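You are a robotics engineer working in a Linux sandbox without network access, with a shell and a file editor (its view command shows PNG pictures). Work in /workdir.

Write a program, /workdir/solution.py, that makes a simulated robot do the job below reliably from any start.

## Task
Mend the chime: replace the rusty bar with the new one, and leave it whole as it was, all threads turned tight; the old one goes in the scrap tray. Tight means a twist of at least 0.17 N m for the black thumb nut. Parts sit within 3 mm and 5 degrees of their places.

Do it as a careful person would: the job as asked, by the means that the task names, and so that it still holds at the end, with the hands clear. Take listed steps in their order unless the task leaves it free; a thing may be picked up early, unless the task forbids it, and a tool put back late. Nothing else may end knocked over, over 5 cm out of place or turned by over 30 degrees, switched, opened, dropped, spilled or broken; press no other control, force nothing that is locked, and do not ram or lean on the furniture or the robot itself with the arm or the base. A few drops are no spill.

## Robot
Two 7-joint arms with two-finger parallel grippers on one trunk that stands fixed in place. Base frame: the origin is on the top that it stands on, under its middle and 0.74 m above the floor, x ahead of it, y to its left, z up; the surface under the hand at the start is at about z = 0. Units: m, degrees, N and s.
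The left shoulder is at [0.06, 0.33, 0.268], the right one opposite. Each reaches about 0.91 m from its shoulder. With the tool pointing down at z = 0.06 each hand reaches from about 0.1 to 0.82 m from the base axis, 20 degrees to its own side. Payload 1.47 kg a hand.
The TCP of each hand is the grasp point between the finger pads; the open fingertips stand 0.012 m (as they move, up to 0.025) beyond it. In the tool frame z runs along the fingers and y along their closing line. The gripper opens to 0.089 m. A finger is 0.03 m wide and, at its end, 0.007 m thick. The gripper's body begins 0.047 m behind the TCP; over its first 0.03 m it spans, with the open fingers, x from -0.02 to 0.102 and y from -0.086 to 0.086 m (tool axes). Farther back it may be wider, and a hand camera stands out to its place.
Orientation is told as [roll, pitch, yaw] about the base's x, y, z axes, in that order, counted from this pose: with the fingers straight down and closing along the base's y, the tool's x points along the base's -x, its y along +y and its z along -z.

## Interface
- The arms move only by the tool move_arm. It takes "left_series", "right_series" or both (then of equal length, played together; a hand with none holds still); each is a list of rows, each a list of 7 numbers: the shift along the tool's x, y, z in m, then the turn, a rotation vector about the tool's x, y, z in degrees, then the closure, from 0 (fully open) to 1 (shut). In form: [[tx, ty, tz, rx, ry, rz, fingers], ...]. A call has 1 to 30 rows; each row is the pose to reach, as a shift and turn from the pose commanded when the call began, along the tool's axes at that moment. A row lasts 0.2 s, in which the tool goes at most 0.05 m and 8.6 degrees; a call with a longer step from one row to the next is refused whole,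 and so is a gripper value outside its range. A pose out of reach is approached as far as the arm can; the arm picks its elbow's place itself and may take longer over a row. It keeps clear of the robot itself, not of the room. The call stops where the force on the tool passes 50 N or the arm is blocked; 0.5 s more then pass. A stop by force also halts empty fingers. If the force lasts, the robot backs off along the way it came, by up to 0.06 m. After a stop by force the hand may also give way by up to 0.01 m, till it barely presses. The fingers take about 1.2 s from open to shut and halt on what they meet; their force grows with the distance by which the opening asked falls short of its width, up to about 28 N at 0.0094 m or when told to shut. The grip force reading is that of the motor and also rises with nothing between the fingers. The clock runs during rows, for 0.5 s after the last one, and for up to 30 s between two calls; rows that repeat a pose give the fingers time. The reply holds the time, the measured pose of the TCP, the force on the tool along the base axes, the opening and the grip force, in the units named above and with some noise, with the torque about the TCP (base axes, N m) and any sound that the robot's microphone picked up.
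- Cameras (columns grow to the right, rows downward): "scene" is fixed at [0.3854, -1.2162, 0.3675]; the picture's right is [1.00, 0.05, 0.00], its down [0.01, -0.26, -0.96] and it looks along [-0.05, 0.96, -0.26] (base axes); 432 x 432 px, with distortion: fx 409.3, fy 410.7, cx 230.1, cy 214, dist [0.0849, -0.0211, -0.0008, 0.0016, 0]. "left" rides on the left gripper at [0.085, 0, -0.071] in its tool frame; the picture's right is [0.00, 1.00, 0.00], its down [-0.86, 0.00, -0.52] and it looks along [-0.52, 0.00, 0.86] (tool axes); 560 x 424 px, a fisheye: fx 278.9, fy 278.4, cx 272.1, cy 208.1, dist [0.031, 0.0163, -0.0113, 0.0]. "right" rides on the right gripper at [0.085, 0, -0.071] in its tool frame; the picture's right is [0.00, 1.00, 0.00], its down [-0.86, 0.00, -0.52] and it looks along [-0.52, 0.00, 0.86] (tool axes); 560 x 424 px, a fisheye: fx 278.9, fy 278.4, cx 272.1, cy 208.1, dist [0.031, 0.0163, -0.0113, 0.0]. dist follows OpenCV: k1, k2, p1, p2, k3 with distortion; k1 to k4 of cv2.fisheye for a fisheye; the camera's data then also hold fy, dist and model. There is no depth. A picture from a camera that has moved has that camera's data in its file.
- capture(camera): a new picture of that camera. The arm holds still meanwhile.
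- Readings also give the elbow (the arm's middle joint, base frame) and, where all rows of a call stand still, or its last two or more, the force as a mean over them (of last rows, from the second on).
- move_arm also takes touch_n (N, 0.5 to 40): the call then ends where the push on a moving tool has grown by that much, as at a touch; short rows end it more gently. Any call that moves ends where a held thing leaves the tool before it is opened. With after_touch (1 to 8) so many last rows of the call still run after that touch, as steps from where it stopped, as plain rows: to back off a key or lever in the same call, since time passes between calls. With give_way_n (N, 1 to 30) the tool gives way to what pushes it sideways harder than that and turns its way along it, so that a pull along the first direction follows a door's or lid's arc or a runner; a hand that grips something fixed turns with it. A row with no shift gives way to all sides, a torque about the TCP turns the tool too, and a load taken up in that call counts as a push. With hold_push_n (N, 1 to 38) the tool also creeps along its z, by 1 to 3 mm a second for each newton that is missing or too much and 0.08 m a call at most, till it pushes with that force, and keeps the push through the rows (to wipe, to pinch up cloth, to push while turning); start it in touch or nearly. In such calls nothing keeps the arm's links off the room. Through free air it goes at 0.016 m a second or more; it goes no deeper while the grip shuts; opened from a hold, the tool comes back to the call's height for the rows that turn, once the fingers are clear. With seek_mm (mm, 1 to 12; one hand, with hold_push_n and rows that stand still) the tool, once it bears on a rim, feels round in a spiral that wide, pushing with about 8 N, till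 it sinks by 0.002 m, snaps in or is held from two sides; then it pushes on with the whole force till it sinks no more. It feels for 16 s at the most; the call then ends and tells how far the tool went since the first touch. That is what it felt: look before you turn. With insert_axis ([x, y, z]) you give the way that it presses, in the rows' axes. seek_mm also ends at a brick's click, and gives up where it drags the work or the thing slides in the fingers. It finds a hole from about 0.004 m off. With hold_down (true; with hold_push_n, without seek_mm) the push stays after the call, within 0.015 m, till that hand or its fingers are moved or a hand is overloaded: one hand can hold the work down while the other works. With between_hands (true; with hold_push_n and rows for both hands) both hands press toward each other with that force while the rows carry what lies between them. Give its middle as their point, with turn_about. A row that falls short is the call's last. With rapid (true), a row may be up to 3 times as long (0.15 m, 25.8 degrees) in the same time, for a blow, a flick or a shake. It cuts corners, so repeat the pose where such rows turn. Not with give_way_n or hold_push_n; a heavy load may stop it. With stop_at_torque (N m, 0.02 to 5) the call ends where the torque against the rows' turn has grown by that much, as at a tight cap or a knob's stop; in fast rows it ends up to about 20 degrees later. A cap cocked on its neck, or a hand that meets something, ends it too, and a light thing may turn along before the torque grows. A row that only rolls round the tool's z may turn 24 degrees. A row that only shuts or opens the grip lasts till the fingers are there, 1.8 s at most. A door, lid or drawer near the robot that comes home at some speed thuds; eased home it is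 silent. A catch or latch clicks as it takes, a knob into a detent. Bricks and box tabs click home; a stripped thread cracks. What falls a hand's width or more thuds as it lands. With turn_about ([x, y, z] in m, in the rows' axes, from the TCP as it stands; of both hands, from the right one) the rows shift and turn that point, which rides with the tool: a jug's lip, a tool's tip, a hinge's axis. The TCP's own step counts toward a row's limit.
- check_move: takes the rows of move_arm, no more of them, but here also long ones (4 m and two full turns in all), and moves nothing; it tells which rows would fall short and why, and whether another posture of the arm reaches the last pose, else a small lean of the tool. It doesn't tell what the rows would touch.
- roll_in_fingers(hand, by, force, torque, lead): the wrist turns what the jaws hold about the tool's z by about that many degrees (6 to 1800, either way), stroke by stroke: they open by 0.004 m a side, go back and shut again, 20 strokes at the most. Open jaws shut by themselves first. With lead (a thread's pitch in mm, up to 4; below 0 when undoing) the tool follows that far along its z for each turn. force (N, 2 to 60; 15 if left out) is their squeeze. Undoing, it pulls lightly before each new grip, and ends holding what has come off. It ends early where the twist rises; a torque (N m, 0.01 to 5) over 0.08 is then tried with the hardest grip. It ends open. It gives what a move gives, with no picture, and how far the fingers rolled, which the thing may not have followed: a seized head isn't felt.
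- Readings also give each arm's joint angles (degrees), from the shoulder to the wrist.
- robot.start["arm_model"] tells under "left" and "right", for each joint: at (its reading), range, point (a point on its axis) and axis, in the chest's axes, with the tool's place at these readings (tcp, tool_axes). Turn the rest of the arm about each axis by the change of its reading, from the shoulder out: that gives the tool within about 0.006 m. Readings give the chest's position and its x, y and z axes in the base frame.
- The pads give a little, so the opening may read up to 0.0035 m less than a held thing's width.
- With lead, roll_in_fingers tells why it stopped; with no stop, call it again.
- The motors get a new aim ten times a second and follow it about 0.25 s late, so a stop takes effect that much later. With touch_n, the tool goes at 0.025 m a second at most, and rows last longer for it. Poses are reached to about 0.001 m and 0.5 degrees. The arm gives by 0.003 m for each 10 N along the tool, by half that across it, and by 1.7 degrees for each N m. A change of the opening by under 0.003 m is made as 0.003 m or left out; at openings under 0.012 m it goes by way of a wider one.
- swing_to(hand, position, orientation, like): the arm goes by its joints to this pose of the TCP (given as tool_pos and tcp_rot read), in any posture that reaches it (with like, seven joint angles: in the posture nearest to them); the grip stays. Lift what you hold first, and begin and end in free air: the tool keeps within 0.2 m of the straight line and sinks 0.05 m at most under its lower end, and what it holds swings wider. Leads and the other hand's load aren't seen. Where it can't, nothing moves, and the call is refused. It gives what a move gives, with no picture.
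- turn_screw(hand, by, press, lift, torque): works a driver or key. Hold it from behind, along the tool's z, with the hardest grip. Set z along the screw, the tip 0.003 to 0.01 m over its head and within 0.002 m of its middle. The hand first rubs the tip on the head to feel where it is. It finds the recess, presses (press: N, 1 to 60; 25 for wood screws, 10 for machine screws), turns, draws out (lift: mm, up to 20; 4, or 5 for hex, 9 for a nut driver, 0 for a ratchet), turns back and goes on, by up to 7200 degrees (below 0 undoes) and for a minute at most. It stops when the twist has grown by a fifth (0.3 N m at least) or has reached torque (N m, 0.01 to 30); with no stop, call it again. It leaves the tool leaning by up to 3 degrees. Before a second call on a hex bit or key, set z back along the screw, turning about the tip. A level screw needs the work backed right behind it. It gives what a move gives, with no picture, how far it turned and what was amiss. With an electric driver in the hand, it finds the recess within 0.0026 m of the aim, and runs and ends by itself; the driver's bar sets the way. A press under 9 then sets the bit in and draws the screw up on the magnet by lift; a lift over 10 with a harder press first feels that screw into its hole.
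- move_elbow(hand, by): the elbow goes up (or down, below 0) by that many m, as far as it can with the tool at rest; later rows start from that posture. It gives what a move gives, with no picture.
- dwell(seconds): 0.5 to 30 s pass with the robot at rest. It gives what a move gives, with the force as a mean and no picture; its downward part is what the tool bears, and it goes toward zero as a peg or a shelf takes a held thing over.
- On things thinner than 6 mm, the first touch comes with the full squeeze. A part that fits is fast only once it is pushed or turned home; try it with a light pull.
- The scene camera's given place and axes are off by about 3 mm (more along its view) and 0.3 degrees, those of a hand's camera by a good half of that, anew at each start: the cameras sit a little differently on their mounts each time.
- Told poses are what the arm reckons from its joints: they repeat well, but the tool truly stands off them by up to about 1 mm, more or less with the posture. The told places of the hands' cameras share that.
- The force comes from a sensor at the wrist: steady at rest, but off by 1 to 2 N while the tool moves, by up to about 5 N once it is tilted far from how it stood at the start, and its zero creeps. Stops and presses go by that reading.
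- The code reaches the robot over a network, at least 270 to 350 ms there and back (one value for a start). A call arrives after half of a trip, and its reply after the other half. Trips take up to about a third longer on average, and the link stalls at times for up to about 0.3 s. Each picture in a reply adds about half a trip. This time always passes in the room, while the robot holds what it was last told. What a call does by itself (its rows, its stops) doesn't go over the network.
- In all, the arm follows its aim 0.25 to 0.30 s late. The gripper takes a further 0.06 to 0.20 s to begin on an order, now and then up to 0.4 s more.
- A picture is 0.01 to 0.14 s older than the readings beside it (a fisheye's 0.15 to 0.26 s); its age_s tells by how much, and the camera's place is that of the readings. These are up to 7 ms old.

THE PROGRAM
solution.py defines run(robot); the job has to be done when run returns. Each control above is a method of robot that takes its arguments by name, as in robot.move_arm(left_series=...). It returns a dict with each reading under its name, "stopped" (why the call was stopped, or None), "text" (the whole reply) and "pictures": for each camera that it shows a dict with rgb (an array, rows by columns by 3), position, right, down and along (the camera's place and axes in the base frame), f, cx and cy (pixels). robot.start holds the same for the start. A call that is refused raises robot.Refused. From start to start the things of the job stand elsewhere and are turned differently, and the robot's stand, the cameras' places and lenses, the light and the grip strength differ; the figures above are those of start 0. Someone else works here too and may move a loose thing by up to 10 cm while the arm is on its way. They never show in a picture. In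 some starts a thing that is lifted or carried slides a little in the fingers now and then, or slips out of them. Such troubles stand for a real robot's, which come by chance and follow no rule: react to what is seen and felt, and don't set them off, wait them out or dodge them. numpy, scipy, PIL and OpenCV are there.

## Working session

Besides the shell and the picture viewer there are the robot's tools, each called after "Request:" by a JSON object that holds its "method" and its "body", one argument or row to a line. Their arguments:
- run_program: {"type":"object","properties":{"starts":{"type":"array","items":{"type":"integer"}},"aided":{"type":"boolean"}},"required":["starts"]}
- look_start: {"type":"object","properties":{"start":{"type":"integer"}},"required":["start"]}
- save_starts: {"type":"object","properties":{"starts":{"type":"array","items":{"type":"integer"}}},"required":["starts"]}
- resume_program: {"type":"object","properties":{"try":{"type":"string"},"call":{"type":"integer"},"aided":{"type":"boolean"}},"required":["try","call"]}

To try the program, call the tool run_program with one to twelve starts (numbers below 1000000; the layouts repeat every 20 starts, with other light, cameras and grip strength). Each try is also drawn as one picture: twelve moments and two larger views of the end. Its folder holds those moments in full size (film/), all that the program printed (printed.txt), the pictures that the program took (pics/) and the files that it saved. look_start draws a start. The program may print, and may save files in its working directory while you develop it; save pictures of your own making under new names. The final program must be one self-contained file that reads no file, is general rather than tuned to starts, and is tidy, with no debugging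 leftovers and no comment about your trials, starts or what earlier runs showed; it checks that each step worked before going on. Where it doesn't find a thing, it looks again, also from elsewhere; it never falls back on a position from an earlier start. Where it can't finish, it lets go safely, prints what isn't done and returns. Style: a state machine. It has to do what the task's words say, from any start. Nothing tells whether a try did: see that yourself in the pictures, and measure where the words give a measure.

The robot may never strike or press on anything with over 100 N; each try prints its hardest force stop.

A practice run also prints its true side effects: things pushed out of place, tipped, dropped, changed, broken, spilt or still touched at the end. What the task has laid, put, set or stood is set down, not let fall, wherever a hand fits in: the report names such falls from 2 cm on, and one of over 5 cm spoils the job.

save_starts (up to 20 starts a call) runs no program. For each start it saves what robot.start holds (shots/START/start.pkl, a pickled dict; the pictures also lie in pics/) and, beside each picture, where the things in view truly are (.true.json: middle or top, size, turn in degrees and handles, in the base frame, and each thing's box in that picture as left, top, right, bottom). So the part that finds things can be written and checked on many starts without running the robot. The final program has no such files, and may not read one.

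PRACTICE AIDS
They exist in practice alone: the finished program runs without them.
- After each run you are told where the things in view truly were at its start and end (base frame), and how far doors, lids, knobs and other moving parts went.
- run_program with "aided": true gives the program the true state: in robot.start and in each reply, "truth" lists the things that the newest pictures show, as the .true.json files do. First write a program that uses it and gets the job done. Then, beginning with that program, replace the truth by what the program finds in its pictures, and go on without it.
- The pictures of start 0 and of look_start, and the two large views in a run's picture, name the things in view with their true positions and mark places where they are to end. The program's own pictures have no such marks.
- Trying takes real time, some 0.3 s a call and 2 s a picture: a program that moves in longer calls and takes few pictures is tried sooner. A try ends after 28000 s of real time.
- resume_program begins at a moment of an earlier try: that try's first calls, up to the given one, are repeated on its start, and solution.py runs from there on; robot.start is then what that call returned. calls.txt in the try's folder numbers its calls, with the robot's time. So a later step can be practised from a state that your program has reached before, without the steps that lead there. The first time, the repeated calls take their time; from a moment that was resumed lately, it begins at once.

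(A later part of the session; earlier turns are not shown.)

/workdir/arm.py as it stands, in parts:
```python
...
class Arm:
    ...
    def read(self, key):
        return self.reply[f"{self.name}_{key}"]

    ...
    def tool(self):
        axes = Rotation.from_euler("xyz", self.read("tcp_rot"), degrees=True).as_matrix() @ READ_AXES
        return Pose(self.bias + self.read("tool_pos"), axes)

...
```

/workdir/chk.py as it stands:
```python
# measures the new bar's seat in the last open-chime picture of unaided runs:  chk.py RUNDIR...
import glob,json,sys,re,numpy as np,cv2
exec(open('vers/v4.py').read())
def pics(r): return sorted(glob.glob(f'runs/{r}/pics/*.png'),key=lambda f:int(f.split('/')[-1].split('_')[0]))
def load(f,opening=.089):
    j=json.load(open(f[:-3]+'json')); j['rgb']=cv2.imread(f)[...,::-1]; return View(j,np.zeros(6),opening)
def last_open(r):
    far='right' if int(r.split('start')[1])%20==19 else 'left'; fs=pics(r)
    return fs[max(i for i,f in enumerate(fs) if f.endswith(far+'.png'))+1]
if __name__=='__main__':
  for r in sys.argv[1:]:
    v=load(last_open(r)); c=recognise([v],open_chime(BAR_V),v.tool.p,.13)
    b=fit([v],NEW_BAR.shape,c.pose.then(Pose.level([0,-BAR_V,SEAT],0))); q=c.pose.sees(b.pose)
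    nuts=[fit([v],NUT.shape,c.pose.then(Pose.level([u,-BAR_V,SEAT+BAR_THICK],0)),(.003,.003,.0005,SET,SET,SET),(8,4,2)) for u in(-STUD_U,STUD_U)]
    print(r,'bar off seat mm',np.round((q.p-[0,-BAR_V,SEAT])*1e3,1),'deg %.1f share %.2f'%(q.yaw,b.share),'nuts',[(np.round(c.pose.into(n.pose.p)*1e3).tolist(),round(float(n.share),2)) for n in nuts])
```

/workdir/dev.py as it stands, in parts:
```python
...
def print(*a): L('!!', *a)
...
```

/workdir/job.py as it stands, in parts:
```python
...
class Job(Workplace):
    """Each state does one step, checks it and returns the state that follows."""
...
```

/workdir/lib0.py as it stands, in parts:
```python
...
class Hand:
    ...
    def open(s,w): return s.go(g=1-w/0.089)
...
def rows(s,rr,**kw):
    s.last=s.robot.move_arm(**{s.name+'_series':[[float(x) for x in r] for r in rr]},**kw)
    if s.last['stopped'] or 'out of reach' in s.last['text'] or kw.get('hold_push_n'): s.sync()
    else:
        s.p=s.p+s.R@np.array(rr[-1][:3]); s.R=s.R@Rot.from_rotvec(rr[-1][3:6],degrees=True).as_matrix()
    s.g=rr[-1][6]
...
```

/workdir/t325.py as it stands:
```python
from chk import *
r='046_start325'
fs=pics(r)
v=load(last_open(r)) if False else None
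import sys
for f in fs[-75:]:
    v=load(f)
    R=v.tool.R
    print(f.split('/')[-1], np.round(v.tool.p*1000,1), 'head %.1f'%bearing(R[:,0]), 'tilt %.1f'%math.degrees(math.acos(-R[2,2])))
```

```bash
cd /workdir; sed -i 's/math.acos(-R\[2,2\])/math.acos(min(1,-R[2,2]))/' t325.py; python t325.py
```

```text
367_right.png [ 192.  -230.7   99.9] head -45.0 tilt 0.0
373_right.png [ 193.9 -229.4   83.8] head -45.5 tilt 0.6
379_right.png [ 193.3 -229.3   84.8] head -45.0 tilt 0.0
382_right.png [ 193.8 -228.7   68.5] head -45.2 tilt 0.2
385_right.png [ 193.2 -228.9  118.4] head -45.2 tilt 0.5
394_left.png [ 337.8 -262.9  175.8] head -45.1 tilt 0.4
397_left.png [ 337.9 -263.3  116.2] head -45.1 tilt 0.5
403_left.png [ 337.2 -264.3   44.4] head -45.1 tilt 0.0
405_left.png [ 337.2 -264.3   44.3] head -45.1 tilt 0.0
408_left.png [ 337.3 -263.8   67.3] head -45.1 tilt 0.0
411_left.png [ 281.9 -318.6   99.9] head -45.0 tilt 0.3
413_left.png [ 225.4 -262.   100.4] head 75.2 tilt 0.7
419_left.png [ 226.6 -262.2   91.7] head 74.8 tilt 0.3
424_left.png [ 226.  -261.3   91.4] head 74.7 tilt 0.5
429_left.png [ 225.4 -261.5   91.4] head 75.2 tilt 0.6
434_left.png [ 225.8 -261.6   91.1] head 75.2 tilt 0.0
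437_left.png [ 225.6 -261.8   84.8] head 74.7 tilt 0.3
446_left.png [ 226.1 -261.4  115. ] head 14.9 tilt 0.0
458_left.png [ 225.4 -261.9  115.2] head 14.8 tilt 0.5
461_left.png [ 106.5 -142.5  174.7] head -45.8 tilt 0.7
464_left.png [ 107.1 -139.5  115.3] head -45.8 tilt 0.0
467_left.png [ 107.1 -139.3   44. ] head -45.8 tilt 0.8
470_left.png [ 107.1 -139.3   44. ] head -45.8 tilt 0.8
473_left.png [ 107.6 -139.    99. ] head -45.8 tilt 0.0
476_left.png [ 162.3 -194.7  100.5] head 74.2 tilt 0.7
482_left.png [ 163.4 -194.3   92.6] head 74.2 tilt 0.2
484_left.png [ 162.6 -195.6   92.4] head 74.2 tilt 0.2
489_left.png [ 162.7 -195.7   92.2] head 73.8 tilt 0.0
494_left.png [ 162.6 -195.6   92.1] head 74.3 tilt 0.0
497_left.png [ 163.4 -195.4   85.4] head 74.3 tilt 0.6
501_left.png [ 163.1 -196.2   90.8] head 74.1 tilt 0.4
504_left.png [ 163.3 -195.7   85.4] head 74.6 tilt 0.0
511_left.png [ 162.8 -196.    92.1] head 74.2 tilt 0.0
514_left.png [ 162.7 -195.9   85.7] head 74.2 tilt 0.0
521_left.png [ 163.1 -196.3   91.9] head 74.0 tilt 0.7
524_left.png [ 162.7 -195.9   86. ] head 74.1 tilt 0.4
531_left.png [ 162.8 -196.7   91.8] head 74.1 tilt 0.4
536_left.png [ 163.6 -196.6   92.9] head 74.1 tilt 0.0
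538_left.png [ 162.6 -195.7   92.7] head 74.1 tilt 0.7
541_left.png [ 163.1 -195.5   86. ] head 74.3 tilt 0.0
546_left.png [ 162.9 -195.8   91.8] head 74.3 tilt 0.6
549_left.png [ 162.6 -195.6   87.1] head 74.2 tilt 0.4
556_left.png [ 162.3 -195.8   93.1] head 74.4 tilt 0.0
561_left.png [ 162.2 -195.8   92.9] head 74.4 tilt 0.3
564_left.png [ 161.8 -195.4   93. ] head 74.3 tilt 0.0
567_left.png [ 162.  -195.7   87.7] head 74.8 tilt 0.3
572_left.png [ 161.7 -195.5   92.2] head 74.5 tilt 0.0
575_left.png [ 161.6 -195.8   86.3] head 74.5 tilt 0.0
582_left.png [ 161.3 -195.7   91.8] head 74.6 tilt 0.0
585_left.png [ 161.4 -195.6   86.3] head 74.2 tilt 0.0
591_left.png [ 161.7 -196.1   92.8] head 74.6 tilt 0.0
594_left.png [ 162.  -195.8   87.7] head 74.4 tilt 0.5
600_left.png [ 161.3 -196.2   93.4] head 74.8 tilt 0.0
604_left.png [ 162.1 -196.5   86.6] head 74.9 tilt 0.4
610_left.png [ 161.9 -196.6   92.5] head 74.9 tilt 0.6
613_left.png [ 161.8 -196.9   87. ] head 74.8 tilt 0.4
619_left.png [ 161.6 -197.1   93.6] head 74.8 tilt 0.5
622_left.png [ 160.8 -197.2   87.1] head 74.8 tilt 0.8
630_left.png [ 159.8 -197.4   92.8] head 75.2 tilt 0.0
632_left.png [ 160.6 -197.7   93.5] head 75.2 tilt 0.0
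635_left.png [ 160.8 -197.5   87.3] head 75.0 tilt 0.8
642_left.png [ 161.3 -197.4   93.3] head 75.3 tilt 0.5
645_left.png [ 161.  -197.9   93.9] head 75.3 tilt 0.0
648_left.png [ 160.8 -197.9   87.3] head 75.3 tilt 0.8
655_left.png [ 161.3 -197.6   94.8] head 75.5 tilt 0.0
658_left.png [ 161.2 -198.2   92.3] head 75.6 tilt 0.0
665_left.png [ 161.9 -197.7   93.3] head 75.5 tilt 0.0
668_left.png [ 161.  -197.8   93.2] head 75.5 tilt 0.6
671_left.png [ 161.2 -198.6   92.1] head 75.5 tilt 0.3
678_left.png [ 161.5 -198.3   93.7] head 75.3 tilt 0.0
680_left.png [ 161.6 -198.3   93.9] head 75.7 tilt 0.7
686_left.png [ 161.6 -198.    94.5] head 75.4 tilt 0.7
689_left.png [ 160.6 -198.3   91.4] head 75.6 tilt 0.3
696_left.png [ 161.2 -198.    94.6] head 75.5 tilt 0.5
699_left.png [ 160.6 -197.6   92.4] head 75.4 tilt 0.0
```

```bash
cd /workdir; ls -d runs/*start*5 | tr '\n' ' '; sed -i "s/^r='046_start325'/import sys; r=sys.argv[1]/; s/fs\[-75:\]/fs[int(sys.argv[2]):int(sys.argv[3])]/" t325.py; python t325.py 040_start105 -48 -18; cat pr.py | head -50; cat build.sh
```

```text
runs/009_start5 runs/013_start5 runs/027_start5 runs/031_start15 runs/032_start5 runs/034_start5 runs/036_start5 runs/039_start115 runs/040_start105 runs/046_start325 runs/046_start335 235_right.png [ 469.2 -322.5  174.5] head -44.9 tilt 0.4
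238_right.png [ 466.4 -323.   114.2] head -84.1 tilt 0.8
242_right.png [ 466.3 -323.6   34.6] head -84.2 tilt 0.0
244_right.png [ 466.4 -323.7   34.6] head -84.2 tilt 0.0
248_right.png [ 466.3 -323.8   60.1] head -84.2 tilt 0.4
251_right.png [ 366.9 -379.4   96.1] head -44.8 tilt 0.0
253_right.png [ 192.8 -228.3   96.4] head -44.8 tilt 0.0
257_right.png [ 193.2 -228.4   84.2] head -45.3 tilt 0.0
260_right.png [ 193.6 -228.5   68. ] head -45.2 tilt 0.6
263_right.png [ 192.8 -228.3  117.7] head -45.2 tilt 0.5
273_left.png [ 335.6 -262.9  173.6] head -45.0 tilt 0.0
276_left.png [ 335.2 -264.1  113.7] head -45.0 tilt 0.7
281_left.png [ 337.6 -264.4   44.2] head -45.0 tilt 0.0
283_left.png [ 337.6 -264.4   44.2] head -45.0 tilt 0.0
286_left.png [ 337.  -264.1   67.6] head -45.0 tilt 0.4
289_left.png [ 278.8 -317.1  100.6] head -45.0 tilt 0.4
291_left.png [ 222.8 -260.2   99.4] head 75.2 tilt 0.0
295_left.png [ 225.6 -262.6   91.3] head 75.2 tilt 0.6
298_left.png [ 225.9 -263.    85.4] head 75.2 tilt 0.6
307_left.png [ 225.7 -262.9  114.8] head 14.8 tilt 0.3
321_left.png [ 227.1 -263.   114.6] head 15.2 tilt 0.0
324_left.png [ 104.9 -142.8  174.8] head -44.7 tilt 0.0
327_left.png [ 105.  -142.7  114.6] head -45.0 tilt 0.5
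330_left.png [ 105.7 -142.5   44.4] head -45.0 tilt 0.5
332_left.png [ 105.7 -142.6   44.5] head -45.0 tilt 0.5
335_left.png [ 105.2 -142.7  100.3] head -45.0 tilt 0.3
337_left.png [ 162.6 -198.   100.1] head 74.7 tilt 0.4
339_left.png [ 162.5 -198.1   92.4] head 75.2 tilt 0.0
342_left.png [ 162.2 -197.9   85.5] head 75.1 tilt 0.5
351_left.png [ 161.8 -198.3  114.5] head 14.9 tilt 0.5


def run(robot):
    import re
    job = Job(robot)
    job.far, job.near = job.arms
    far, chime = job.far, Pose.level([0.228, -0.197, 0], -45)
    job.chime = Item(open_chime(BAR_V), chime)
    def show(tag): print(tag, np.round(chime.into(far.tool.p) * 1000), 'hd', round(far.heading), [int(x) for x in far.read('joint angles')], far.read('grasp_force'), far.read('grip_width'), far.read('ft_force'))
    def attempt(tag, f):
        try: f(); show(tag + ' ok')
        except Setback as s: show(f'{tag} {s}')
    foot = Pose.level(far.tool.p - UP * NUT.grip.height, 0)
    print('tight', job.roll_nut(foot, by=1800, lead=1.0, torque=0.25)); show('after roll_nut')
    for heading in (-140, -150):
        far.rise(HOVER); far.go(chime.out([STUD_U, -BAR_V, HOVER]), -60, width=NUT.grip.opening); far.go(far.aim.p, heading)
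        attempt('rise', lambda: far.rise(TRAVEL))
        attempt('back_off', job.back_off)
        attempt('travel', lambda: job.travel(far, chime.out([STUD_U, -BAR_V, HOVER]), 15, width=NUT.grip.opening))
    far.go(chime.out([-STUD_U, -BAR_V, HOVER]), -80, rest=1)
    for z in (0.081, 0.088, 0.1005, 0.115, 0.14, 0.175):
        text = robot.check_move(left_series=[[0, 0, HOVER - z, 0, 0, 4 * k, far.closure] for k in range(30)])['text']
        print('inner z', z, 'row k = heading -76-4k:', text[:150])
#!/bin/bash
# ./build.sh [extra files]   e.g. ./build.sh dev.py
cd /workdir; cat head.py see.py shapes.py arm.py job.py "$@" > solution.py; python -c "import ast;ast.parse(open('solution.py').read())"; wc -l solution.py
```

View /workdir/runs/046_start325/pics/497_left.png

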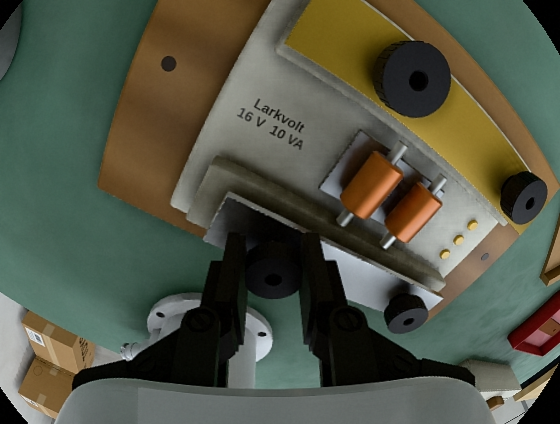

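```bash
cd /workdir; cat > pr.py <<'E'


def run(robot):
    job = Job(robot)
    job.far, job.near = job.arms
    far = job.far
    far.closure = 1.0
    def show(tag): print(tag, np.round(far.tool.p * 1000), 'hd', round(far.heading), [round(x,1) for x in far.read('joint angles')], far.read('elbow'), far.read('grasp_force'), far.read('grip_width'), far.read('ft_force'), 'near', far.reply['right_joint angles'], far.reply['right_elbow'])
    show('begin')
    print([ (j.get('range')) for j in robot.start['arm_model']['left']['joints']] if 'arm_model' in robot.start else 'no model')
    print(robot.check_move(left_series=[[0, 0, 0, 0, 0, 8 * k, 1.0] for k in range(1, 16)])['text'])
    print(robot.check_move(left_series=[[0, 0, 0, 0, 0, -8 * k, 1.0] for k in range(1, 8)])['text'])
    far.reply = robot.move_arm(left_series=[[0, 0, 0, 0, 0, 8 * k, 1.0] for k in range(1, 16)], hold_push_n=4)
    far.aim = far.tool
    print(far.reply['text']); show('after')
E
python - <<'E'
import pickle,glob
f=glob.glob('/workdir/shots/*/start.pkl')[0]
s=pickle.load(open(f,'rb'))
print(s['arm_model']['left'] if 'arm_model' in s else s.keys())
E
```

```text
{'at': [34.5, 14.33, 8.87, 99.76, -2.43, 66.09, -136.19], 'range': [[-175.0, 175.0], [-116.0, 118.0], [-175.0, 175.0], [-3.0, 181.0], [-175.0, 175.0], [-95.0, 178.0], [-175.0, 175.0]], 'point': [[0.06, 0.33, 0.0], [0.06, 0.33, 0.0], [0.1198, 0.2889, 0.2839], [0.1566, 0.2538, 0.2711], [0.4063, 0.0165, 0.203], [0.4063, 0.0165, 0.203], [0.461, -0.0364, 0.106]], 'axis': [[0.0, 0.0, -1.0], [0.5665, 0.8241, 0.0], [-0.204, 0.1402, -0.9689], [0.6828, 0.7296, -0.0382], [-0.6568, 0.6359, 0.4053], [0.6958, 0.7182, 0.0006], [-0.0005, -0.0004, 1.0]], 'slides': [False, False, False, False, False, False, False], 'tcp': [0.461, -0.0363, -0.0438], 'tool_axes':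 [[-1.0, 0.0048, -0.0005], [0.0048, 1.0, 0.0004], [0.0005, 0.0004, -1.0]]}
```

```bash
cd /workdir; sed -i "/arm_model/d" pr.py; ./build.sh pr.py
```

```text
1397 solution.py
```

Request:
{"method": "resume_program", "body": {
  "try": "046_start325",
  "call": 454
}}

```text
start 325: the program ran to its end; ended at 1261 s after 3 calls; force stops 0; side effects: chime nut0 is still touched; picture: runs/047_start325/film.png
truly, at the start (base frame, m): new bar middle [0.467, -0.325, 0.019], turned -84.0 degrees; chime cover middle [0.226, -0.198, 0.057], turned -45.0 degrees; scrap tray top [0.544, -0.552, 0.004], turned -45.0 degrees; leaflet middle [0.611, -0.051, 0.133], turned -50.0 degrees; card rest middle [0.467, -0.325, 0.009], turned -84.0 degrees; door chime base middle [0.226, -0.198, 0.03], turned -45.0 degrees; scrap tray middle [0.544, -0.552, 0.013], turned -45.0 degrees
truly, at the end (base frame, m): 
begin [ 163. -196.   91.] hd 74 [17.0, 86.5, 97.5, 105.2, -84.3, 96.3, -163.1] [0.3241, 0.1949, 0.2931] 27.8 0.0249 [0.3, 0.2, -0.6] near [-134.8, 6.3, 93.2, 95.2, -6.4, 85.2, 5.0] [0.0761, -0.388, 0.5601]
left hand would fall short: row 2, 3, 4, 5, 6, 7, 8, 9, 10, 11, 12, 13, 14, 15 (row 2: joint 7 at its end (1 is at the shoulder); short by 0.0 m and 3.0 degrees; another posture of the arm reaches the last pose)
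every row is in reach
clock: 1260.9
left_tool_pos: [0.1632, -0.1958, 0.0881]
left_tcp_rot: [-0.3, 0.2, -118.3]
left_ft_force: [0.3, 0.2, 0.0]
left_moment: [-0.01, 0.04, 0.0]
left_grip_width: 0.0249
left_grasp_force: 28.1
left_joint angles: [17.0, 86.2, 96.9, 105.2, -84.2, 95.8, -175.5]
left_elbow: [0.3239, 0.1951, 0.2939]
left hand out of reach, approached as far as the arm can: row 2 (row 2: joint 7 at its end (1 is at the shoulder); short by 0.0 m and 3.0 degrees)
right_tool_pos: [0.3899, -0.6726, 0.3605]
right_tcp_rot: [0.1, -0.1, 133.9]
right_ft_force: [-1.1, 0.1, 0.6]
right_moment: [-0.02, -0.17, 0.04]
right_grip_width: 0.0888
right_grasp_force: 0.1
right_joint angles: [-134.8, 6.3, 93.2, 95.2, -6.4, 85.2, 5.0]
right_elbow: [0.0761, -0.388, 0.5601]
left joints allow a turn about the tool's z of: [0.0, -150.0]
chest position: [0.0001, 0.0, 0.2681]
chest axes: [[1.0, 0.0, 0.0], [0.0, 1.0, 0.0], [0.0, 0.0, 1.0]]
after [ 163. -196.   88.] hd 62 [17.0, 86.2, 96.9, 105.2, -84.2, 95.8, -175.5] [0.3239, 0.1951, 0.2939] 28.1 0.0249 [0.3, 0.2, 0.0] near [-134.8, 6.3, 93.2, 95.2, -6.4, 85.2, 5.0] [0.0761, -0.388, 0.5601]
```

```bash
cd /workdir; ./build.sh; cmp solution.py vers/v7.py && echo restored; cat jt.py; cat dev.py; ls runs | tr '\n' ' '
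```

```text
1383 solution.py
restored
# near-arm joint trace in given states: jt.py state[,state] RUNDIR...
import re,sys
states=sys.argv[1].split(',')
for r in sys.argv[2:]:
    out=[];last=None;st=''
    for l in open(f'runs/{r}/log.txt'):
        if l.startswith('=='): st=l.split()[1]
        m=re.match(r'  [.*] (\d+) (\w) \S+ \[\s*(\S+)\s+(\S+)\s+(\S+)\].* J \[(.*?)\](.*)',l)
        if m and st in states and m.group(2)==('l' if int(r.split('start')[1])%20==19 else 'r'):
            u,v,z=map(float,m.group(3,4,5)); J=eval('['+m.group(6)+']')
            if last is None or abs(u-last[0])+abs(v-last[1])+abs(z-last[3])>40 or abs(J[2]-last[2])>12 or 'out of reach' in l:
                out.append(f"{m.group(1)}({u:.0f},{v:.0f},{z:.0f}):{J[0]},{J[1]},{J[2]}|{J[6]}{'!' if 'out of reach' in l else ''}"); last=(u,v,J[2],z)
    print(r,' '.join(out[:22]))


# ================================================================ development logging (not in the final program)
import pickle, traceback, re as _re, sys as _sys
_log = open('log.txt', 'w'); _print = print
np.set_printoptions(precision=1, suppress=True, linewidth=200, floatmode='fixed')
def L(*a): _print(*a, file=_log, flush=True)
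def print(*a): L('!!', *a)
DEV = dict(n=0, truth=None, job=None, calls=0, state='', drops=Counter(), budget={}, hazard=0.05, stop=None, resume=None, salt=0)
def _stack():
    f = _sys._getframe(); names = []
    while f: names.append(f.f_code.co_name); f = f.f_back
    return names
class Proxy:
    def __init__(s, r): s._r = r; s.Refused = r.Refused; s.start = r.start
    def __getattr__(s, name):
        def call(**kw):
            a = kw.get('hand') or kw.get('camera') or ('left' if 'left_series' in kw else 'right')
            job = DEV['job']; arm = [x for x in job.arms if x.name == a][0]; key = DEV['state']; k = None
            if name == 'move_arm' and arm.load and len(kw) == 1 and 'carry' in _stack() and DEV['drops'][key] < DEV['budget'].get(key, 0):
                rows = kw[a + '_series']; k = next((k for k in range(min(26, len(rows))) if DEV['rng'].random() < DEV['hazard'] * (0.15 if abs(rows[-1][2]) > 0.7 * np.linalg.norm(rows[-1][:3]) else 1)), None)
            if k is not None:
                DEV['drops'][key] += 1
                s._r.move_arm(**{a + '_series': rows[:k] + [r[:6] + [1 - (arm.load.thing.grip.width + .008) / WIDE] for r in (rows[k:] + rows[-1:] * 4)[:4]]}); DEV['calls'] += 1
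                r = dict(s._r.move_arm(**{a + '_series': [[0, 0, 0, 0, 0, 0, 1]]})); r['stopped'] = 'the held thing left the tool'; r['text'] += '\nINJECTED: the held thing left the tool'
            else:
                r = getattr(s._r, name)(**kw)
            DEV['calls'] += 1
            if name == 'capture':
                DEV['truth'] = r.get('truth'); DEV['n'] += 1
                tag = [n for n in _stack() if n not in ('call', 'look', 'new', '_stack', 'look_from', 'look_round')][0]
                pickle.dump(dict(pic=r['pictures'][a], truth=r.get('truth'), arm=a, mount=arm.mount.copy(), chime=job.chime and (job.chime.pose.p, job.chime.pose.R), read={k: v for k, v in arm.reply.items() if k not in ('pictures', 'truth', 'arm_model')}), open(f"{DEV['n']:03d}_{tag}.pkl", 'wb'))
                return r
            ex = [_re.sub(r"; the commanded pose.*", "", l).replace('the force on the tool changed by as much as was asked', 'TOUCH')[:150] for l in r['text'].split('\n') if not l.startswith(('left_', 'right_', 'clock', 'chest')) and 'joints allow' not in l]
            o = {k: v for k, v in kw.items() if not k.endswith('series') and k not in ('hand', 'position', 'orientation', 'like')}
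            p = np.array(r[a + '_tool_pos']); p = job.chime.pose.into(p) if job.chime else p
            L('  .' if not (o or ex) else '  *', DEV['calls'], a[0], r['clock'], p * 1000, 'F', r[a + '_ft_force'], 'Mz', r[a + '_moment'][2], 'w', r[a + '_grip_width'], 'J', [int(x) for x in r[a + '_joint angles']], o or '', *ex)
            return r
        return call
NAMES = {'chime': 'door chime base', 'cover': 'chime cover', 'thumb nut': 'black thumb nut'}
def err(item):
    ts = [t for t in DEV['truth'] or [] if t['name'] == NAMES.get(item.thing.name, item.thing.name) and 'centre' in t]
    if not ts: return ''
    c = item.pose.out(UP * ts[0]['size'][2] / 2)
    t = min(ts, key=lambda t: span(np.array(t['centre']) - c))
    return f"err {(c - t['centre']) * 1000} yaw {wrap(item.pose.yaw - t['yaw'], 180):.1f} truetilt {t['tilt']}"
def where(item):
    job = DEV['job']; q = job.chime.pose.sees(item.pose) if item is not job.chime else item.pose
    return f"{item.thing.name} {q.p * 1000} yaw {q.yaw:.1f} tilt {q.tilt:.1f}" + (f" axis {bearing(q.R[:, 2]):.0f}" if q.tilt > 4 else '')
_fit = fit
def fit(*a, **k):
    r = _fit(*a, **k); DEV.setdefault('fits', []).append(round(float(r.share), 2)); return r
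_locate = locate
def locate(views, thing, around, radius):
    r = _locate(views, thing, around, radius)
    pickle.dump(dict(n=DEV['n'], count=len(views), thing=thing.name, around=around, radius=radius, clear=[np.packbits(v.clear > .5) for v in views], found=r and (r.pose.p, r.pose.R)), open(f"loc_{DEV['n']:03d}.pk", 'wb'))
    L(f" #{DEV['n']} locate", thing.name, r and f"{r.matched} {r.share:.2f} {where(Item(thing, r.pose))} {err(Item(thing, r.pose))}"); return r
_search = Workplace.search
def _new_search(self, item):
    _search(self, item); L(f" #{DEV['n']} FOUND", DEV['fits'][-1], where(item), err(item))
Workplace.search = _new_search
def _wrapm(cls, name, after):
    old = getattr(cls, name)
    def new(self, *a, **k):
        DEV['fits'] = []
        r = old(self, *a, **k); after(self, r, *a); return r
    new.__name__ = name
    setattr(cls, name, new)
_wrapm(Workplace, 'sight', lambda s, r, view, item, *a: L(f" #{DEV['n']} sight", r, DEV['fits'][:5], where(item), err(item)))
_wrapm(Workplace, 'look', lambda s, r, arm: arm.load and L(f" #{DEV['n']} held", DEV['fits'], arm.hold.p * 1000, where(arm.load), err(arm.load)))
_wrapm(Workplace, 'calibrate', lambda s, r, arm, *a: L(f" #{DEV['n']} calibrated", arm.name, DEV['fits'][-1], arm.mount * 1000, 'bias', arm.bias * 1000, err(s.chime)))
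_wrapm(Workplace, 'lower', lambda s, r, *a: L(" lowered", r.p * 1000, round(r.yaw, 1), round(r.tilt, 1)))
_wrapm(Job, 'nut_on_stud', lambda s, r, *a: L(f" #{DEV['n']} on stud", DEV['fits'][-1:], r and (where(Item(NUT, r)), err(Item(NUT, r)))))
_wrapm(Job, 'free_spot', lambda s, r, *a: L(" spot", s.chime.pose.into(r.p) * 1000, where(s.tray), err(s.tray), where(s.new_bar), err(s.new_bar)))
def _things(): return {k: v for k, v in globals().items() if isinstance(v, Thing)}
class _Dump(pickle.Pickler):
    def persistent_id(s, o):
        if isinstance(o, Proxy): return 'robot'
        if isinstance(o, Thing): return next((k for k, v in _things().items() if v is o), 'open')
        if isinstance(o, type) and o.__name__ in ('Pose', 'Item', 'Arm'): return 'class ' + o.__name__
class _Load(pickle.Unpickler):
    def persistent_load(s, k): return DEV['robot'] if k == 'robot' else open_chime(BAR_V) if k == 'open' else globals()[k.split()[-1]]
_init = Job.__init__
def _new_init(self, robot):
    DEV['job'], DEV['robot'] = self, robot
    if DEV['resume']:
        import io, base64
        state, DEV['calls'], DEV['n'], fields = _Load(io.BytesIO(base64.b64decode(DEV['resume']))).load()
        robot.start = fields['arms'][0].reply; _init(self, robot); vars(self).update(fields); self.find_chime = getattr(self, state)
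    else: _init(self, robot)
    DEV['rng'] = np.random.default_rng(int(1e4 * np.abs(self.arms[0].read('tool_pos')).sum()) + int(10 * np.abs(self.arms[1].read('joint angles')).sum()) + DEV['salt'])
    globals().get('SETUP', lambda j: None)(self)
Job.__init__ = _new_init
def _state(name):
    old = getattr(Job, name)
    def new(self):
        L('==', name, 'call', DEV['calls']); DEV['state'] = name
        if name == DEV['stop']: return None
        for a in self.arms: a.reply = {k: v for k, v in a.reply.items() if k not in ('pictures', 'truth', 'arm_model')}
        _Dump(open(f"state_{DEV['calls']:04d}.pk", 'wb')).dump((name, DEV['calls'], DEV['n'], {k: v for k, v in vars(self).items() if not callable(v)}))
        return old(self)
    new.__name__ = name
    setattr(Job, name, new)
for _n, _f in list(vars(Job).items()):
    if callable(_f) and _f.__code__.co_argcount == 1 and _f.__name__ == _n and not _n.startswith('_') and _n not in ('back_off', 'give_up', 'nut_on_stud', 'free_spot', 'nut_place', 'undone', 'cover_sits'): _state(_n)
_run = run
def run(robot):
    try: _run(Proxy(robot))
    except Exception: L(traceback.format_exc()); _print(traceback.format_exc()[-300:])
002_start0 003_start0 004_start0 005_start0 006_start0 007_start0 008_start0 009_start13 009_start14 009_start16 009_start19 009_start5 009_start9 010_start0 011_start0 012_start0 013_start0 013_start14 013_start16 013_start19 013_start5 013_start9 014_start0 015_start0 015_start14 015_start16 015_start19 016_start0 016_start14 016_start16 016_start19 017_start0 017_start14 017_start16 017_start19 018_start16 019_start0 020_start16 021_start16 022_start16 023_start1 023_start14 023_start19 023_start2 023_start3 023_start4 024_start14 025_start0 025_start14 025_start16 025_start19 026_start0 026_start14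 026_start16 026_start19 027_start0 027_start1 027_start14 027_start19 027_start2 027_start3 027_start4 027_start5 027_start6 027_start7 028_start0 028_start1 028_start14 028_start19 028_start2 028_start3 029_start0 029_start10 029_start11 029_start14 029_start16 029_start19 029_start8 029_start9 030_start0 030_start14 030_start16 030_start19 031_start0 031_start11 031_start12 031_start13 031_start14 031_start15 031_start19 031_start9 032_start11 032_start13 032_start14 032_start16 032_start17 032_start19 032_start5 032_start9 033_start13 034_start13 034_start14 034_start16 034_start19 034_start3 034_start5 034_start8 034_start9 035_start13 036_start10 036_start13 036_start14 036_start2 036_start5 036_start6 036_start8 036_start9 037_start13 038_start10 038_start12 038_start14 038_start16 038_start18 038_start19 038_start7 038_start9 039_start110 039_start111 039_start112 039_start113 039_start114 039_start115 039_start116 039_start117 039_start118 039_start119 040_start100 040_start101 040_start102 040_start103 040_start104 040_start105 040_start106 040_start107 040_start108 040_start109 040_start116 041_start107 041_start114 041_start116 041_start119 042_start220 042_start222 042_start224 042_start226 042_start227 042_start229 042_start231 042_start233 042_start234 042_start236 042_start238 042_start239 043_start222 044_start222 045_start222 046_start222 046_start321 046_start323 046_start325 046_start328 046_start330 046_start332 046_start334 046_start335 046_start336 046_start337 046_start339 047_start325 
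```

```bash
cd /workdir; python t325.py 046_start325 0 -74 | awk '{print}' | cut -c1-70 | sed -n '20,95p'
```

```text
087_right.png [ 225.2 -196.8  148.5] head 44.9 tilt 0.0
093_right.png [ 225.6 -196.8  104.6] head 44.9 tilt 0.0
096_right.png [ 225.7 -196.8  104.7] head 44.9 tilt 0.2
099_right.png [ 225.6 -197.3  172.6] head 44.9 tilt 0.0
103_right.png [ 367.7 -381.8  128.2] head 44.8 tilt 0.0
105_right.png [ 392.3 -673.8  130.6] head 44.8 tilt 0.0
108_right.png [ 392.5 -674.2   96. ] head 44.8 tilt 0.4
112_right.png [ 392.3 -674.2   85.5] head 44.9 tilt 0.0
115_right.png [ 392.7 -674.   135.1] head 44.8 tilt 0.3
125_left.png [ 225.3 -199.   174.5] head 45.0 tilt 0.3
129_left.png [ 160.5 -198.5  114.1] head 14.7 tilt 0.6
140_left.png [ 162.1 -197.2  100.5] head 95.9 tilt 0.8
142_left.png [ 106.4 -142.   100.3] head -44.7 tilt 0.6
145_left.png [ 106.2 -141.1   53.4] head -45.2 tilt 0.0
148_left.png [ 106.6 -142.    45.3] head -45.2 tilt 0.9
152_left.png [ 106.2 -141.5   95.3] head -45.2 tilt 0.9
155_left.png [ 226.1 -196.7  175.1] head 14.8 tilt 0.0
158_left.png [ 225.4 -261.6  115.2] head 14.7 tilt 0.4
171_left.png [ 225.6 -261.8  100.5] head 105.3 tilt 0.9
174_left.png [ 281.7 -318.3   69.5] head -45.2 tilt 1.1
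176_left.png [ 337.2 -262.9   68.9] head -45.2 tilt 0.7
178_left.png [ 336.9 -263.2   54.7] head -45.2 tilt 0.8
181_left.png [ 337.2 -263.4   45.6] head -45.2 tilt 0.7
184_left.png [ 337.1 -262.8   96.1] head -45.2 tilt 0.9
194_right.png [ 542.7 -551.5  175.4] head -45.3 tilt 0.1
198_right.png [ 246.5 -220.   188.2] head 34.8 tilt 0.6
200_right.png [ 246.2 -219.6  188.4] head -5.3 tilt 0.0
202_right.png [ 246.3 -219.6  188.1] head -45.3 tilt 0.6
205_right.png [ 192.4 -231.2  173.3] head -45.3 tilt 0.7
208_right.png [ 192.  -230.9  113.1] head -45.3 tilt 0.5
213_right.png [ 192.8 -229.9   68.4] head -45.3 tilt 0.8
215_right.png [ 192.7 -229.9   68.3] head -45.3 tilt 0.6
218_right.png [ 193.  -229.5   97.3] head -45.3 tilt 0.0
227_right.png [ 321.5 -294.1  251.9] head -45.3 tilt 0.5
229_right.png [ 313.8 -286.   251.9] head -0.3 tilt 0.5
234_right.png [ 292.9 -266.1  252.4] head 44.7 tilt 0.3
237_right.png [ 257.3 -228.8  135.5] head 44.7 tilt 0.3
241_right.png [ 277.4 -249.   135.3] head -0.3 tilt 0.0
245_right.png [ 285.8 -257.1  135. ] head -45.3 tilt 0.9
248_right.png [ 240.7 -246.9  174.2] head -45.3 tilt 0.3
251_right.png [ 245.7 -253.2  113.8] head -46.9 tilt 0.2
266_right.png [ 285.7 -257.   228.4] head -45.5 tilt 0.6
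268_right.png [ 277.5 -248.7  229.1] head -0.3 tilt 0.5
270_right.png [ 258.3 -228.4  228.9] head 44.6 tilt 0.0
273_right.png [ 256.8 -227.8  138.2] head 44.6 tilt 0.0
277_right.png [ 277.1 -248.4  138. ] head -0.3 tilt 0.0
281_right.png [ 285.1 -257.   137.6] head -45.2 tilt 0.0
284_right.png [ 239.6 -245.8  176.5] head -45.2 tilt 0.0
288_right.png [ 244.7 -252.   115.9] head -46.9 tilt 0.4
301_right.png [ 285.2 -258.   225.6] head -45.3 tilt 0.0
303_right.png [ 277.5 -249.   226.7] head -0.2 tilt 0.0
305_right.png [ 257.2 -229.2  226.9] head 44.7 tilt 0.4
308_right.png [ 256.9 -229.1  135.9] head 44.6 tilt 0.6
313_right.png [ 276.9 -248.7  135.7] head -0.4 tilt 0.0
317_right.png [ 285.3 -257.5  135.9] head -45.2 tilt 0.5
320_right.png [ 239.9 -246.4  174.2] head -45.2 tilt 0.6
323_right.png [ 271.9 -280.7  114. ] head -46.9 tilt 0.0
327_right.png [ 268.1 -275.9   64.7] head -46.8 tilt 6.7
329_right.png [ 268.2 -276.2   65.3] head -46.8 tilt 6.7
332_right.png [ 267.3 -275.6  108. ] head -46.8 tilt 6.6
335_right.png [ 391.7 -410.3   68.4] head -46.8 tilt 0.4
337_right.png [ 569.1 -579.6   66.7] head -45.2 tilt 0.0
340_right.png [ 570.9 -580.8   43. ] head -44.7 tilt 0.4
344_right.png [ 571.9 -580.9   28.4] head -44.7 tilt 0.0
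347_right.png [ 571.3 -581.6   78.7] head -44.7 tilt 0.6
350_right.png [ 466.1 -326.1  176.1] head -45.2 tilt 0.5
353_right.png [ 465.2 -326.5  116.3] head -84.1 tilt 0.4
357_right.png [ 465.3 -325.4   35.1] head -84.6 tilt 0.0
359_right.png [ 465.5 -325.4   35. ] head -84.6 tilt 0.0
362_right.png [ 465.5 -325.5   61. ] head -84.6 tilt 0.0
365_right.png [ 365.4 -381.7   97.1] head -45.0 tilt 0.0
367_right.png [ 192.  -230.7   99.9] head -45.0 tilt 0.0
```

```bash
cd /workdir; sed -n '335,445p' runs/046_start325/calls.txt | awk '{printf "%s:%s:%s  ", $1,$2,substr($4,1,4)} END {print ""}'; cat > jf.py <<'E'
import re,sys,glob
for f in sorted(glob.glob('runs/0[2-4]*/log.txt')):
    r=f.split('/')[1]; far='r' if int(r.split('start')[1])%20==19 else 'l'
    st='';rows=[]
    for l in open(f):
        if l.startswith('=='): st=l.split()[1]
        m=re.match(r'  [.*] (\d+) (\w) \S+ \[\s*(\S+)\s+(\S+)\s+(\S+)\].* J \[(.*?)\](.*)',l)
        if m and m.group(2)==far: rows.append((st,int(m.group(1)),eval('['+m.group(6)+']')))
    s=[x for x in rows if x[0]=='start_nut']
    if not s: continue
    print(r,'start_nut J5',min(x[2][4] for x in s),max(x[2][4] for x in s),'J7',min(x[2][6] for x in s),max(x[2][6] for x in s),'| all J5',min(x[2][4] for x in rows),max(x[2][4] for x in rows),'J7',min(x[2][6] for x in rows),max(x[2][6] for x in rows))
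E
python jf.py | tail -50
```

```text
335:915.4:move  336:916.7:move  337:917.1:capt  338:921.0:move  339:922.4:move  340:922.7:capt  341:924.5:move  342:926.4:move  343:926.7:capt  344:928.4:move  345:930.8:move  346:933.1:move  347:936.0:move  348:941.5:swin  349:944.5:move  350:946.5:move  351:948.4:move  352:948.7:capt  353:950.9:move  354:952.4:move  355:952.8:capt  356:954.3:move  357:955.6:move  358:956.9:move  359:960.7:move  360:961.0:capt  361:963.0:move  362:963.3:capt  363:966.0:move  364:967.4:move  365:967.7:capt  366:969.8:move  367:971.5:move  368:971.9:capt  369:976.6:move  370:977.0:capt  371:978.6:move  372:979.9:move  373:981.2:move  374:982.5:move  375:984.3:move  376:984.7:capt  377:986.2:move  378:987.6:move  379:988.9:move  380:990.2:move  381:990.6:capt  382:992.2:move  383:993.5:move  384:994.9:move  385:996.2:move  386:996.6:capt  387:998.2:move  388:999.5:move  389:1000.8:move  390:1002.1:move  391:1002.5:capt  392:1004.8:move  393:1006.4:move  394:1006.8:capt  395:1011.0:move  396:1013.2:move  397:1014.6:move  398:1016.1:move  399:1017.6:move  400:1020.4:move  401:1021.9:move  402:1022.3:capt  403:1023.9:move  404:1089.6:roll  405:1152.7:roll  406:1186.1:roll  407:1191.3:move  408:1192.8:move  409:1194.3:move  410:1195.5:move  411:1196.9:move  412:1197.3:capt  413:1198.9:move  414:1201.8:move  415:1202.2:capt  416:1204.0:move  417:1205.6:move  418:1205.9:capt  419:1207.5:move  420:1211.2:move  421:1211.6:capt  422:1213.5:move  423:1213.9:capt  424:1216.7:move  425:1218.6:move  426:1218.9:capt  427:1224.2:move  428:1227.8:move  429:1228.1:capt  430:1229.7:move  431:1231.0:move  432:1232.4:move  433:1233.7:move  434:1235.5:move  435:1235.9:capt  436:1237.4:move  437:1237.8:capt  438:1239.4:move  439:1240.8:move  440:1242.1:move  441:1243.4:move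  442:1243.8:capt  443:1245.4:move  444:1246.7:move  445:1248.0:move  
026_start0 start_nut J5 -16 -15 J7 22 22 | all J5 -20 14 J7 -136 175
026_start14 start_nut J5 -22 -4 J7 29 160 | all J5 -45 12 J7 -162 175
026_start16 start_nut J5 -30 -7 J7 21 155 | all J5 -45 16 J7 -160 175
027_start0 start_nut J5 -20 1 J7 28 156 | all J5 -41 9 J7 -157 176
027_start1 start_nut J5 -20 0 J7 26 155 | all J5 -42 12 J7 -157 175
027_start14 start_nut J5 -28 -4 J7 32 161 | all J5 -45 11 J7 -162 175
027_start2 start_nut J5 -18 8 J7 21 149 | all J5 -40 17 J7 -168 175
027_start3 start_nut J5 -17 2 J7 26 153 | all J5 -42 15 J7 -159 175
027_start4 start_nut J5 -19 8 J7 27 156 | all J5 -43 13 J7 -171 175
027_start5 start_nut J5 -17 8 J7 22 149 | all J5 -41 17 J7 -157 176
027_start6 start_nut J5 -20 0 J7 26 153 | all J5 -42 14 J7 -164 175
027_start7 start_nut J5 -18 1 J7 27 155 | all J5 -42 13 J7 -157 175
031_start12 start_nut J5 -20 -2 J7 26 156 | all J5 -44 13 J7 -159 175
031_start14 start_nut J5 -30 -3 J7 12 37 | all J5 -30 9 J7 -137 175
032_start11 start_nut J5 -16 2 J7 26 157 | all J5 -41 13 J7 -157 176
032_start16 start_nut J5 -17 6 J7 19 154 | all J5 -44 13 J7 -161 175
032_start19 start_nut J5 -12 6 J7 21 144 | all J5 -45 9 J7 -170 175
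034_start16 start_nut J5 -16 24 J7 9 154 | all J5 -44 24 J7 -175 175
034_start19 start_nut J5 -13 3 J7 24 144 | all J5 -47 24 J7 -170 175
034_start3 start_nut J5 -17 3 J7 25 157 | all J5 -42 12 J7 -158 175
036_start10 start_nut J5 -16 2 J7 26 155 | all J5 -42 7 J7 -158 174
036_start13 start_nut J5 -16 2 J7 26 153 | all J5 -42 12 J7 -157 176
036_start14 start_nut J5 -13 4 J7 25 160 | all J5 -45 10 J7 -161 176
036_start2 start_nut J5 -17 3 J7 25 157 | all J5 -42 13 J7 -157 175
036_start5 start_nut J5 -18 1 J7 26 158 | all J5 -41 12 J7 -157 175
036_start6 start_nut J5 -17 3 J7 25 157 | all J5 -41 7 J7 -157 175
036_start8 start_nut J5 -15 4 J7 25 153 | all J5 -42 12 J7 -157 176
036_start9 start_nut J5 -17 3 J7 24 156 | all J5 -50 13 J7 -172 175
038_start10 start_nut J5 -17 2 J7 26 157 | all J5 -41 7 J7 -158 174
038_start12 start_nut J5 -16 2 J7 26 154 | all J5 -27 7 J7 -175 175
038_start14 start_nut J5 -12 4 J7 25 160 | all J5 -45 11 J7 -162 176
038_start16 start_nut J5 -16 8 J7 17 154 | all J5 -45 16 J7 -160 175
038_start18 start_nut J5 -16 2 J7 26 156 | all J5 -42 13 J7 -158 175
038_start19 start_nut J5 -14 6 J7 23 140 | all J5 -44 24 J7 -171 175
038_start7 start_nut J5 -16 2 J7 26 154 | all J5 -42 12 J7 -157 175
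038_start9 start_nut J5 -16 1 J7 26 154 | all J5 -44 12 J7 -159 176
```

```bash
cd /workdir; awk '/^== start_nut/{f=1} /^== snug/{f=0} f' runs/036_start5/log.txt | grep -E '^(==|  [.*])' | sed -E 's/F \[[^]]*\] Mz [^ ]* w [^ ]* //' | cut -c1-170 | head -90
```

```text
== start_nut call 295
  . 296 r 855.8 [ -0.7 -46.7 174.7] J [92, -91, -39, 168, -40, 100, 129] 
  . 297 r 858.2 [231.9 -30.1 174.2] J [83, -95, -59, 144, -67, 111, 96] 
  . 298 r 860.3 [230.9 -29.4 360.0] J [93, -75, -40, 117, -48, 122, 96] 
  . 299 r 863.2 [ 453.7 -224.6  359.6] J [85, -79, -45, 87, -77, 134, 48] 
  . 300 r 868.6 [ 453.1 -225.1  359.5] J [-136, 6, 94, 95, -6, 84, 4] 
  . 301 l 871.4 [ -1.2  -0.8 329.0] J [49, 15, 28, 82, -7, 83, 32] 
  . 302 l 873.4 [ -0.6  -0.8 174.9] J [48, 19, 27, 103, -10, 59, 34] 
  . 303 l 875.3 [126.4  27.3 175.1] J [51, 41, 22, 68, -15, 72, 28] 
  . 305 l 877.6 [124.5  30.5 176.0] J [50, 41, 22, 69, -15, 72, 28] 
  . 306 l 879.0 [125.4  30.6 115.7] J [50, 44, 21, 74, -16, 64, 28] 
  . 308 l 880.8 [125.6  30.4 105.2] J [50, 44, 21, 75, -16, 62, 29] 
  * 309 l 884.5 [125.4  30.2  44.9] J [51, 49, 19, 77, -18, 56, 29] {'touch_n': 4}
  . 311 l 886.5 [125.6  30.2  44.1] J [51, 49, 19, 77, -18, 56, 29] 
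  * 313 l 889.2 [125.7  30.3  56.7] J [51, 48, 20, 77, -17, 57, 29] {'touch_n': 7}
  . 314 l 890.5 [125.4  30.5  68.4] J [50, 47, 20, 76, -17, 58, 29] 
  . 316 l 892.8 [126.0 -46.6  68.6] J [59, 54, 19, 64, -18, 63, 34] 
  . 317 l 894.4 [125.2 -47.1 100.9] J [59, 52, 20, 63, -17, 67, 34] 
  * 320 l 898.7 [102.1 -46.8 100.4] J [62, 46, 14, 72, -11, 62, 68]  INJECTED: the held thing left the tool
  . 321 l 900.5 [101.9 -46.2 174.5] J [62, 42, 14, 65, -10, 72, 67] 
  . 322 l 902.8 [102.3 -46.3 174.8] J [63, 42, 14, 65, -10, 72, 67] 
== start_nut call 322
== recover_nut call 322
  . 323 l 904.4 [ 92.4 -41.6 260.2] J [63, 40, 15, 55, -9, 85, 66] 
  . 324 l 906.5 [116.4  11.5 260.4] J [56, 40, 19, 55, -12, 85, 27] 
  . 326 l 909.1 [115.2   7.2 260.0] J [60, 40, 12, 55, -8, 85, 70] 
  . 328 l 912.0 [102.5   0.6 260.2] J [64, 36, 5, 60, -3, 83, 114] 
  . 330 l 915.7 [113.2   3.1 260.0] J [64, 39, 5, 55, -3, 84, 114] 
  . 331 l 917.9 [117.9   0.7 114.5] J [64, 43, 4, 73, -3, 63, 114] 
  . 333 l 919.6 [118.4   0.2 174.4] J [64, 40, 5, 67, -3, 71, 114] 
  . 334 l 921.9 [145.7   1.2 174.4] J [60, 49, 11, 53, -9, 77, 70] 
  . 335 l 923.3 [146.1   0.3 113.9] J [60, 51, 11, 60, -9, 69, 70] 
  . 337 l 925.1 [146.3   0.4 173.8] J [60, 49, 11, 53, -9, 77, 70] 
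  . 338 l 927.4 [147.2   5.2 174.8] J [57, 49, 18, 53, -14, 78, 27] 
  . 339 l 928.8 [157.8   0.3 114.3] J [57, 55, 17, 54, -15, 72, 27] 
  . 341 l 931.4 [158.1   0.4 174.7] J [58, 54, 17, 45, -14, 81, 26] 
  . 342 l 932.7 [117.6 -48.1 174.7] J [61, 48, 18, 57, -14, 76, 32] 
  . 343 l 934.2 [118.2 -47.9 114.5] J [59, 50, 20, 63, -16, 68, 33] 
  . 345 l 936.0 [118.6 -47.2 105.0] J [59, 51, 20, 64, -17, 67, 33] 
  . 346 l 937.3 [118.9 -48.3 104.0] J [59, 51, 20, 63, -17, 67, 34] 
  * 347 l 940.7 [118.5 -48.1  44.5] J [59, 55, 19, 66, -18, 61, 35] {'touch_n': 4}
  . 349 l 942.8 [118.5 -48.1  44.6] J [59, 55, 19, 66, -18, 61, 35] 
== lay_nut_aside call 350
  . 351 l 945.0 [118.2 -48.4  68.1] J [59, 53, 19, 65, -17, 63, 34] 
  . 353 l 947.5 [125.6  32.0  69.1] J [51, 47, 19, 76, -16, 58, 28] 
  * 355 l 949.9 [125.2  32.4  53.0] J [51, 48, 19, 77, -17, 57, 28] {'touch_n': 4}
  * 357 l 953.1 [125.6  32.4  44.6] J [51, 49, 19, 77, -17, 56, 28] {'touch_n': 2.5} stopped in row 9 (left hand): TOUCH
  * 358 l 954.6 [125.4  32.0  44.6] J [51, 49, 19, 77, -17, 56, 28] {'touch_n': 2.5} stopped in row 3 (left hand): TOUCH
  . 360 l 956.9 [125.4  32.3  44.4] J [51, 49, 19, 77, -17, 56, 28] 
  . 361 l 958.7 [125.3  32.2  94.8] J [51, 45, 19, 75, -16, 61, 27] 
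== start_nut call 362
  . 363 l 960.7 [124.8  32.7 174.7] J [51, 41, 20, 69, -14, 71, 26] 
  . 364 l 962.5 [125.5  32.5 174.2] J [51, 41, 20, 69, -14, 72, 27] 
  . 366 l 964.9 [125.6  32.5 174.1] J [51, 41, 20, 69, -14, 72, 27] 
  . 367 l 966.4 [124.8  32.1 113.9] J [51, 44, 19, 74, -15, 64, 28] 
  . 369 l 968.1 [124.9  32.4 104.4] J [51, 44, 19, 75, -15, 62, 28] 
  * 370 l 971.9 [124.7  32.8  43.8] J [51, 49, 18, 77, -16, 55, 28] {'touch_n': 4}
  . 372 l 974.0 [124.8  32.7  43.8] J [51, 49, 18, 77, -16, 55, 28] 
  * 374 l 976.8 [125.3  32.0  56.1] J [51, 48, 18, 77, -16, 57, 28] {'touch_n': 7}
  . 375 l 978.1 [124.8  32.3  67.0] J [51, 47, 18, 76, -16, 58, 28] 
  . 377 l 980.4 [124.3 -45.9  67.2] J [60, 54, 18, 63, -16, 64, 33] 
  . 378 l 982.1 [124.9 -45.9  99.4] J [60, 52, 18, 61, -16, 68, 33] 
  . 380 l 987.1 [ 46.2 -46.3  99.9] J [75, 35, -2, 89, 1, 55, 148] 
  . 382 l 988.9 [ 46.9 -45.9 100.5] J [75, 35, -2, 89, 1, 55, 148] 
  . 383 l 990.2 [ 46.9 -45.9 100.5] J [75, 35, -2, 89, 1, 55, 148] 
  . 384 l 991.4 [ 46.0 -46.6 100.5] J [75, 35, -2, 89, 1, 55, 148] 
  . 385 l 992.7 [ 46.1 -46.4 100.5] J [75, 35, -2, 89, 1, 55, 148] 
  * 386 l 994.4 [ 46.4 -46.4  91.7] J [75, 35, -2, 89, 1, 54, 148] {'touch_n': 4}
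  * 388 l 996.8 [ 46.4 -46.0  85.6] J [75, 36, -2, 90, 1, 53, 148] {'touch_n': 2.5} stopped in row 5 (left hand): TOUCH
  * 389 l 998.4 [ 46.9 -47.3  85.8] J [76, 36, -2, 90, 1, 53, 148] {'touch_n': 2.5} stopped in row 4 (left hand): TOUCH
  * 391 l 1002.8 [ 44.8 -45.8  85.4] J [58, 37, 20, 90, -15, 54, 38] {'hold_push_n': 4}
  * 392 l 1005.3 [ 44.8 -45.8  85.4] J [58, 37, 20, 90, -15, 54, 38] {'touch_n': 4} stopped in row 8 (left hand): TOUCH
  * 393 l 1007.0 [ 44.8 -45.8  85.4] J [58, 37, 20, 90, -15, 54, 38] {'touch_n': 4} stopped in row 4 (left hand): TOUCH
  . 394 l 1008.5 [ 44.8 -45.8  85.4] J [58, 37, 20, 90, -15, 54, 38] 
== run_nut_down call 394
  . 395 l 1010.0 [ 45.0 -45.2 174.8] J [57, 31, 21, 84, -12, 66, 36] 
  . 396 l 1012.6 [ 46.6 -45.8 174.4] J [65, 31, 11, 83, -6, 65, 93] 
  . 397 l 1014.1 [ 45.8 -45.6 114.4] J [65, 34, 11, 88, -7, 57, 93] 
  . 399 l 1016.0 [ 46.1 -45.4  85.4] J [65, 36, 10, 90, -7, 53, 94] 
  * 400 l 1083.4 [ 46.6 -46.2  83.6] J [36, 49, 51, 87, -41, 63, -157] {'by': 1800, 'lead': 1.0, 'torque': 0.25} fingers rolled: 1170.0 strokes: 7
  * 401 l 1155.0 [ 46.1 -46.6  82.1] J [42, 44, 41, 88, -32, 59, -105] {'by': 1800, 'lead': 1.0, 'torque': 0.25} fingers rolled: 849.0 strokes: 7 stopped: the twist at th
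  . 402 l 1156.5 [ 45.9 -46.4 175.3] J [41, 38, 45, 83, -27, 70, -108] 
  . 403 l 1157.8 [  0.2   0.3 174.6] J [29, 26, 50, 102, -22, 62, -111] 
  . 404 l 1162.9 [  0.9   0.2 174.9] J [49, 19, 25, 102, -9, 60, 35] 
  . 405 l 1165.4 [  0.7   0.4 175.0] J [56, 18, 17, 102, -6, 59, 92] 
  . 406 l 1166.7 [ 46.1 -45.5 174.1] J [61, 31, 17, 84, -9, 65, 95] 
  . 407 l 1168.1 [ 46.0 -45.6 114.7] J [61, 34, 16, 88, -10, 57, 96] 
== start_nut call 408
  . 409 l 1170.0 [ 45.7 -45.0 174.6] J [61, 31, 16, 84, -9, 65, 95] 
  . 410 l 1172.8 [-122.9  -46.3  175.4] J [54, 4, 30, 121, -2, 54, 41] 
```

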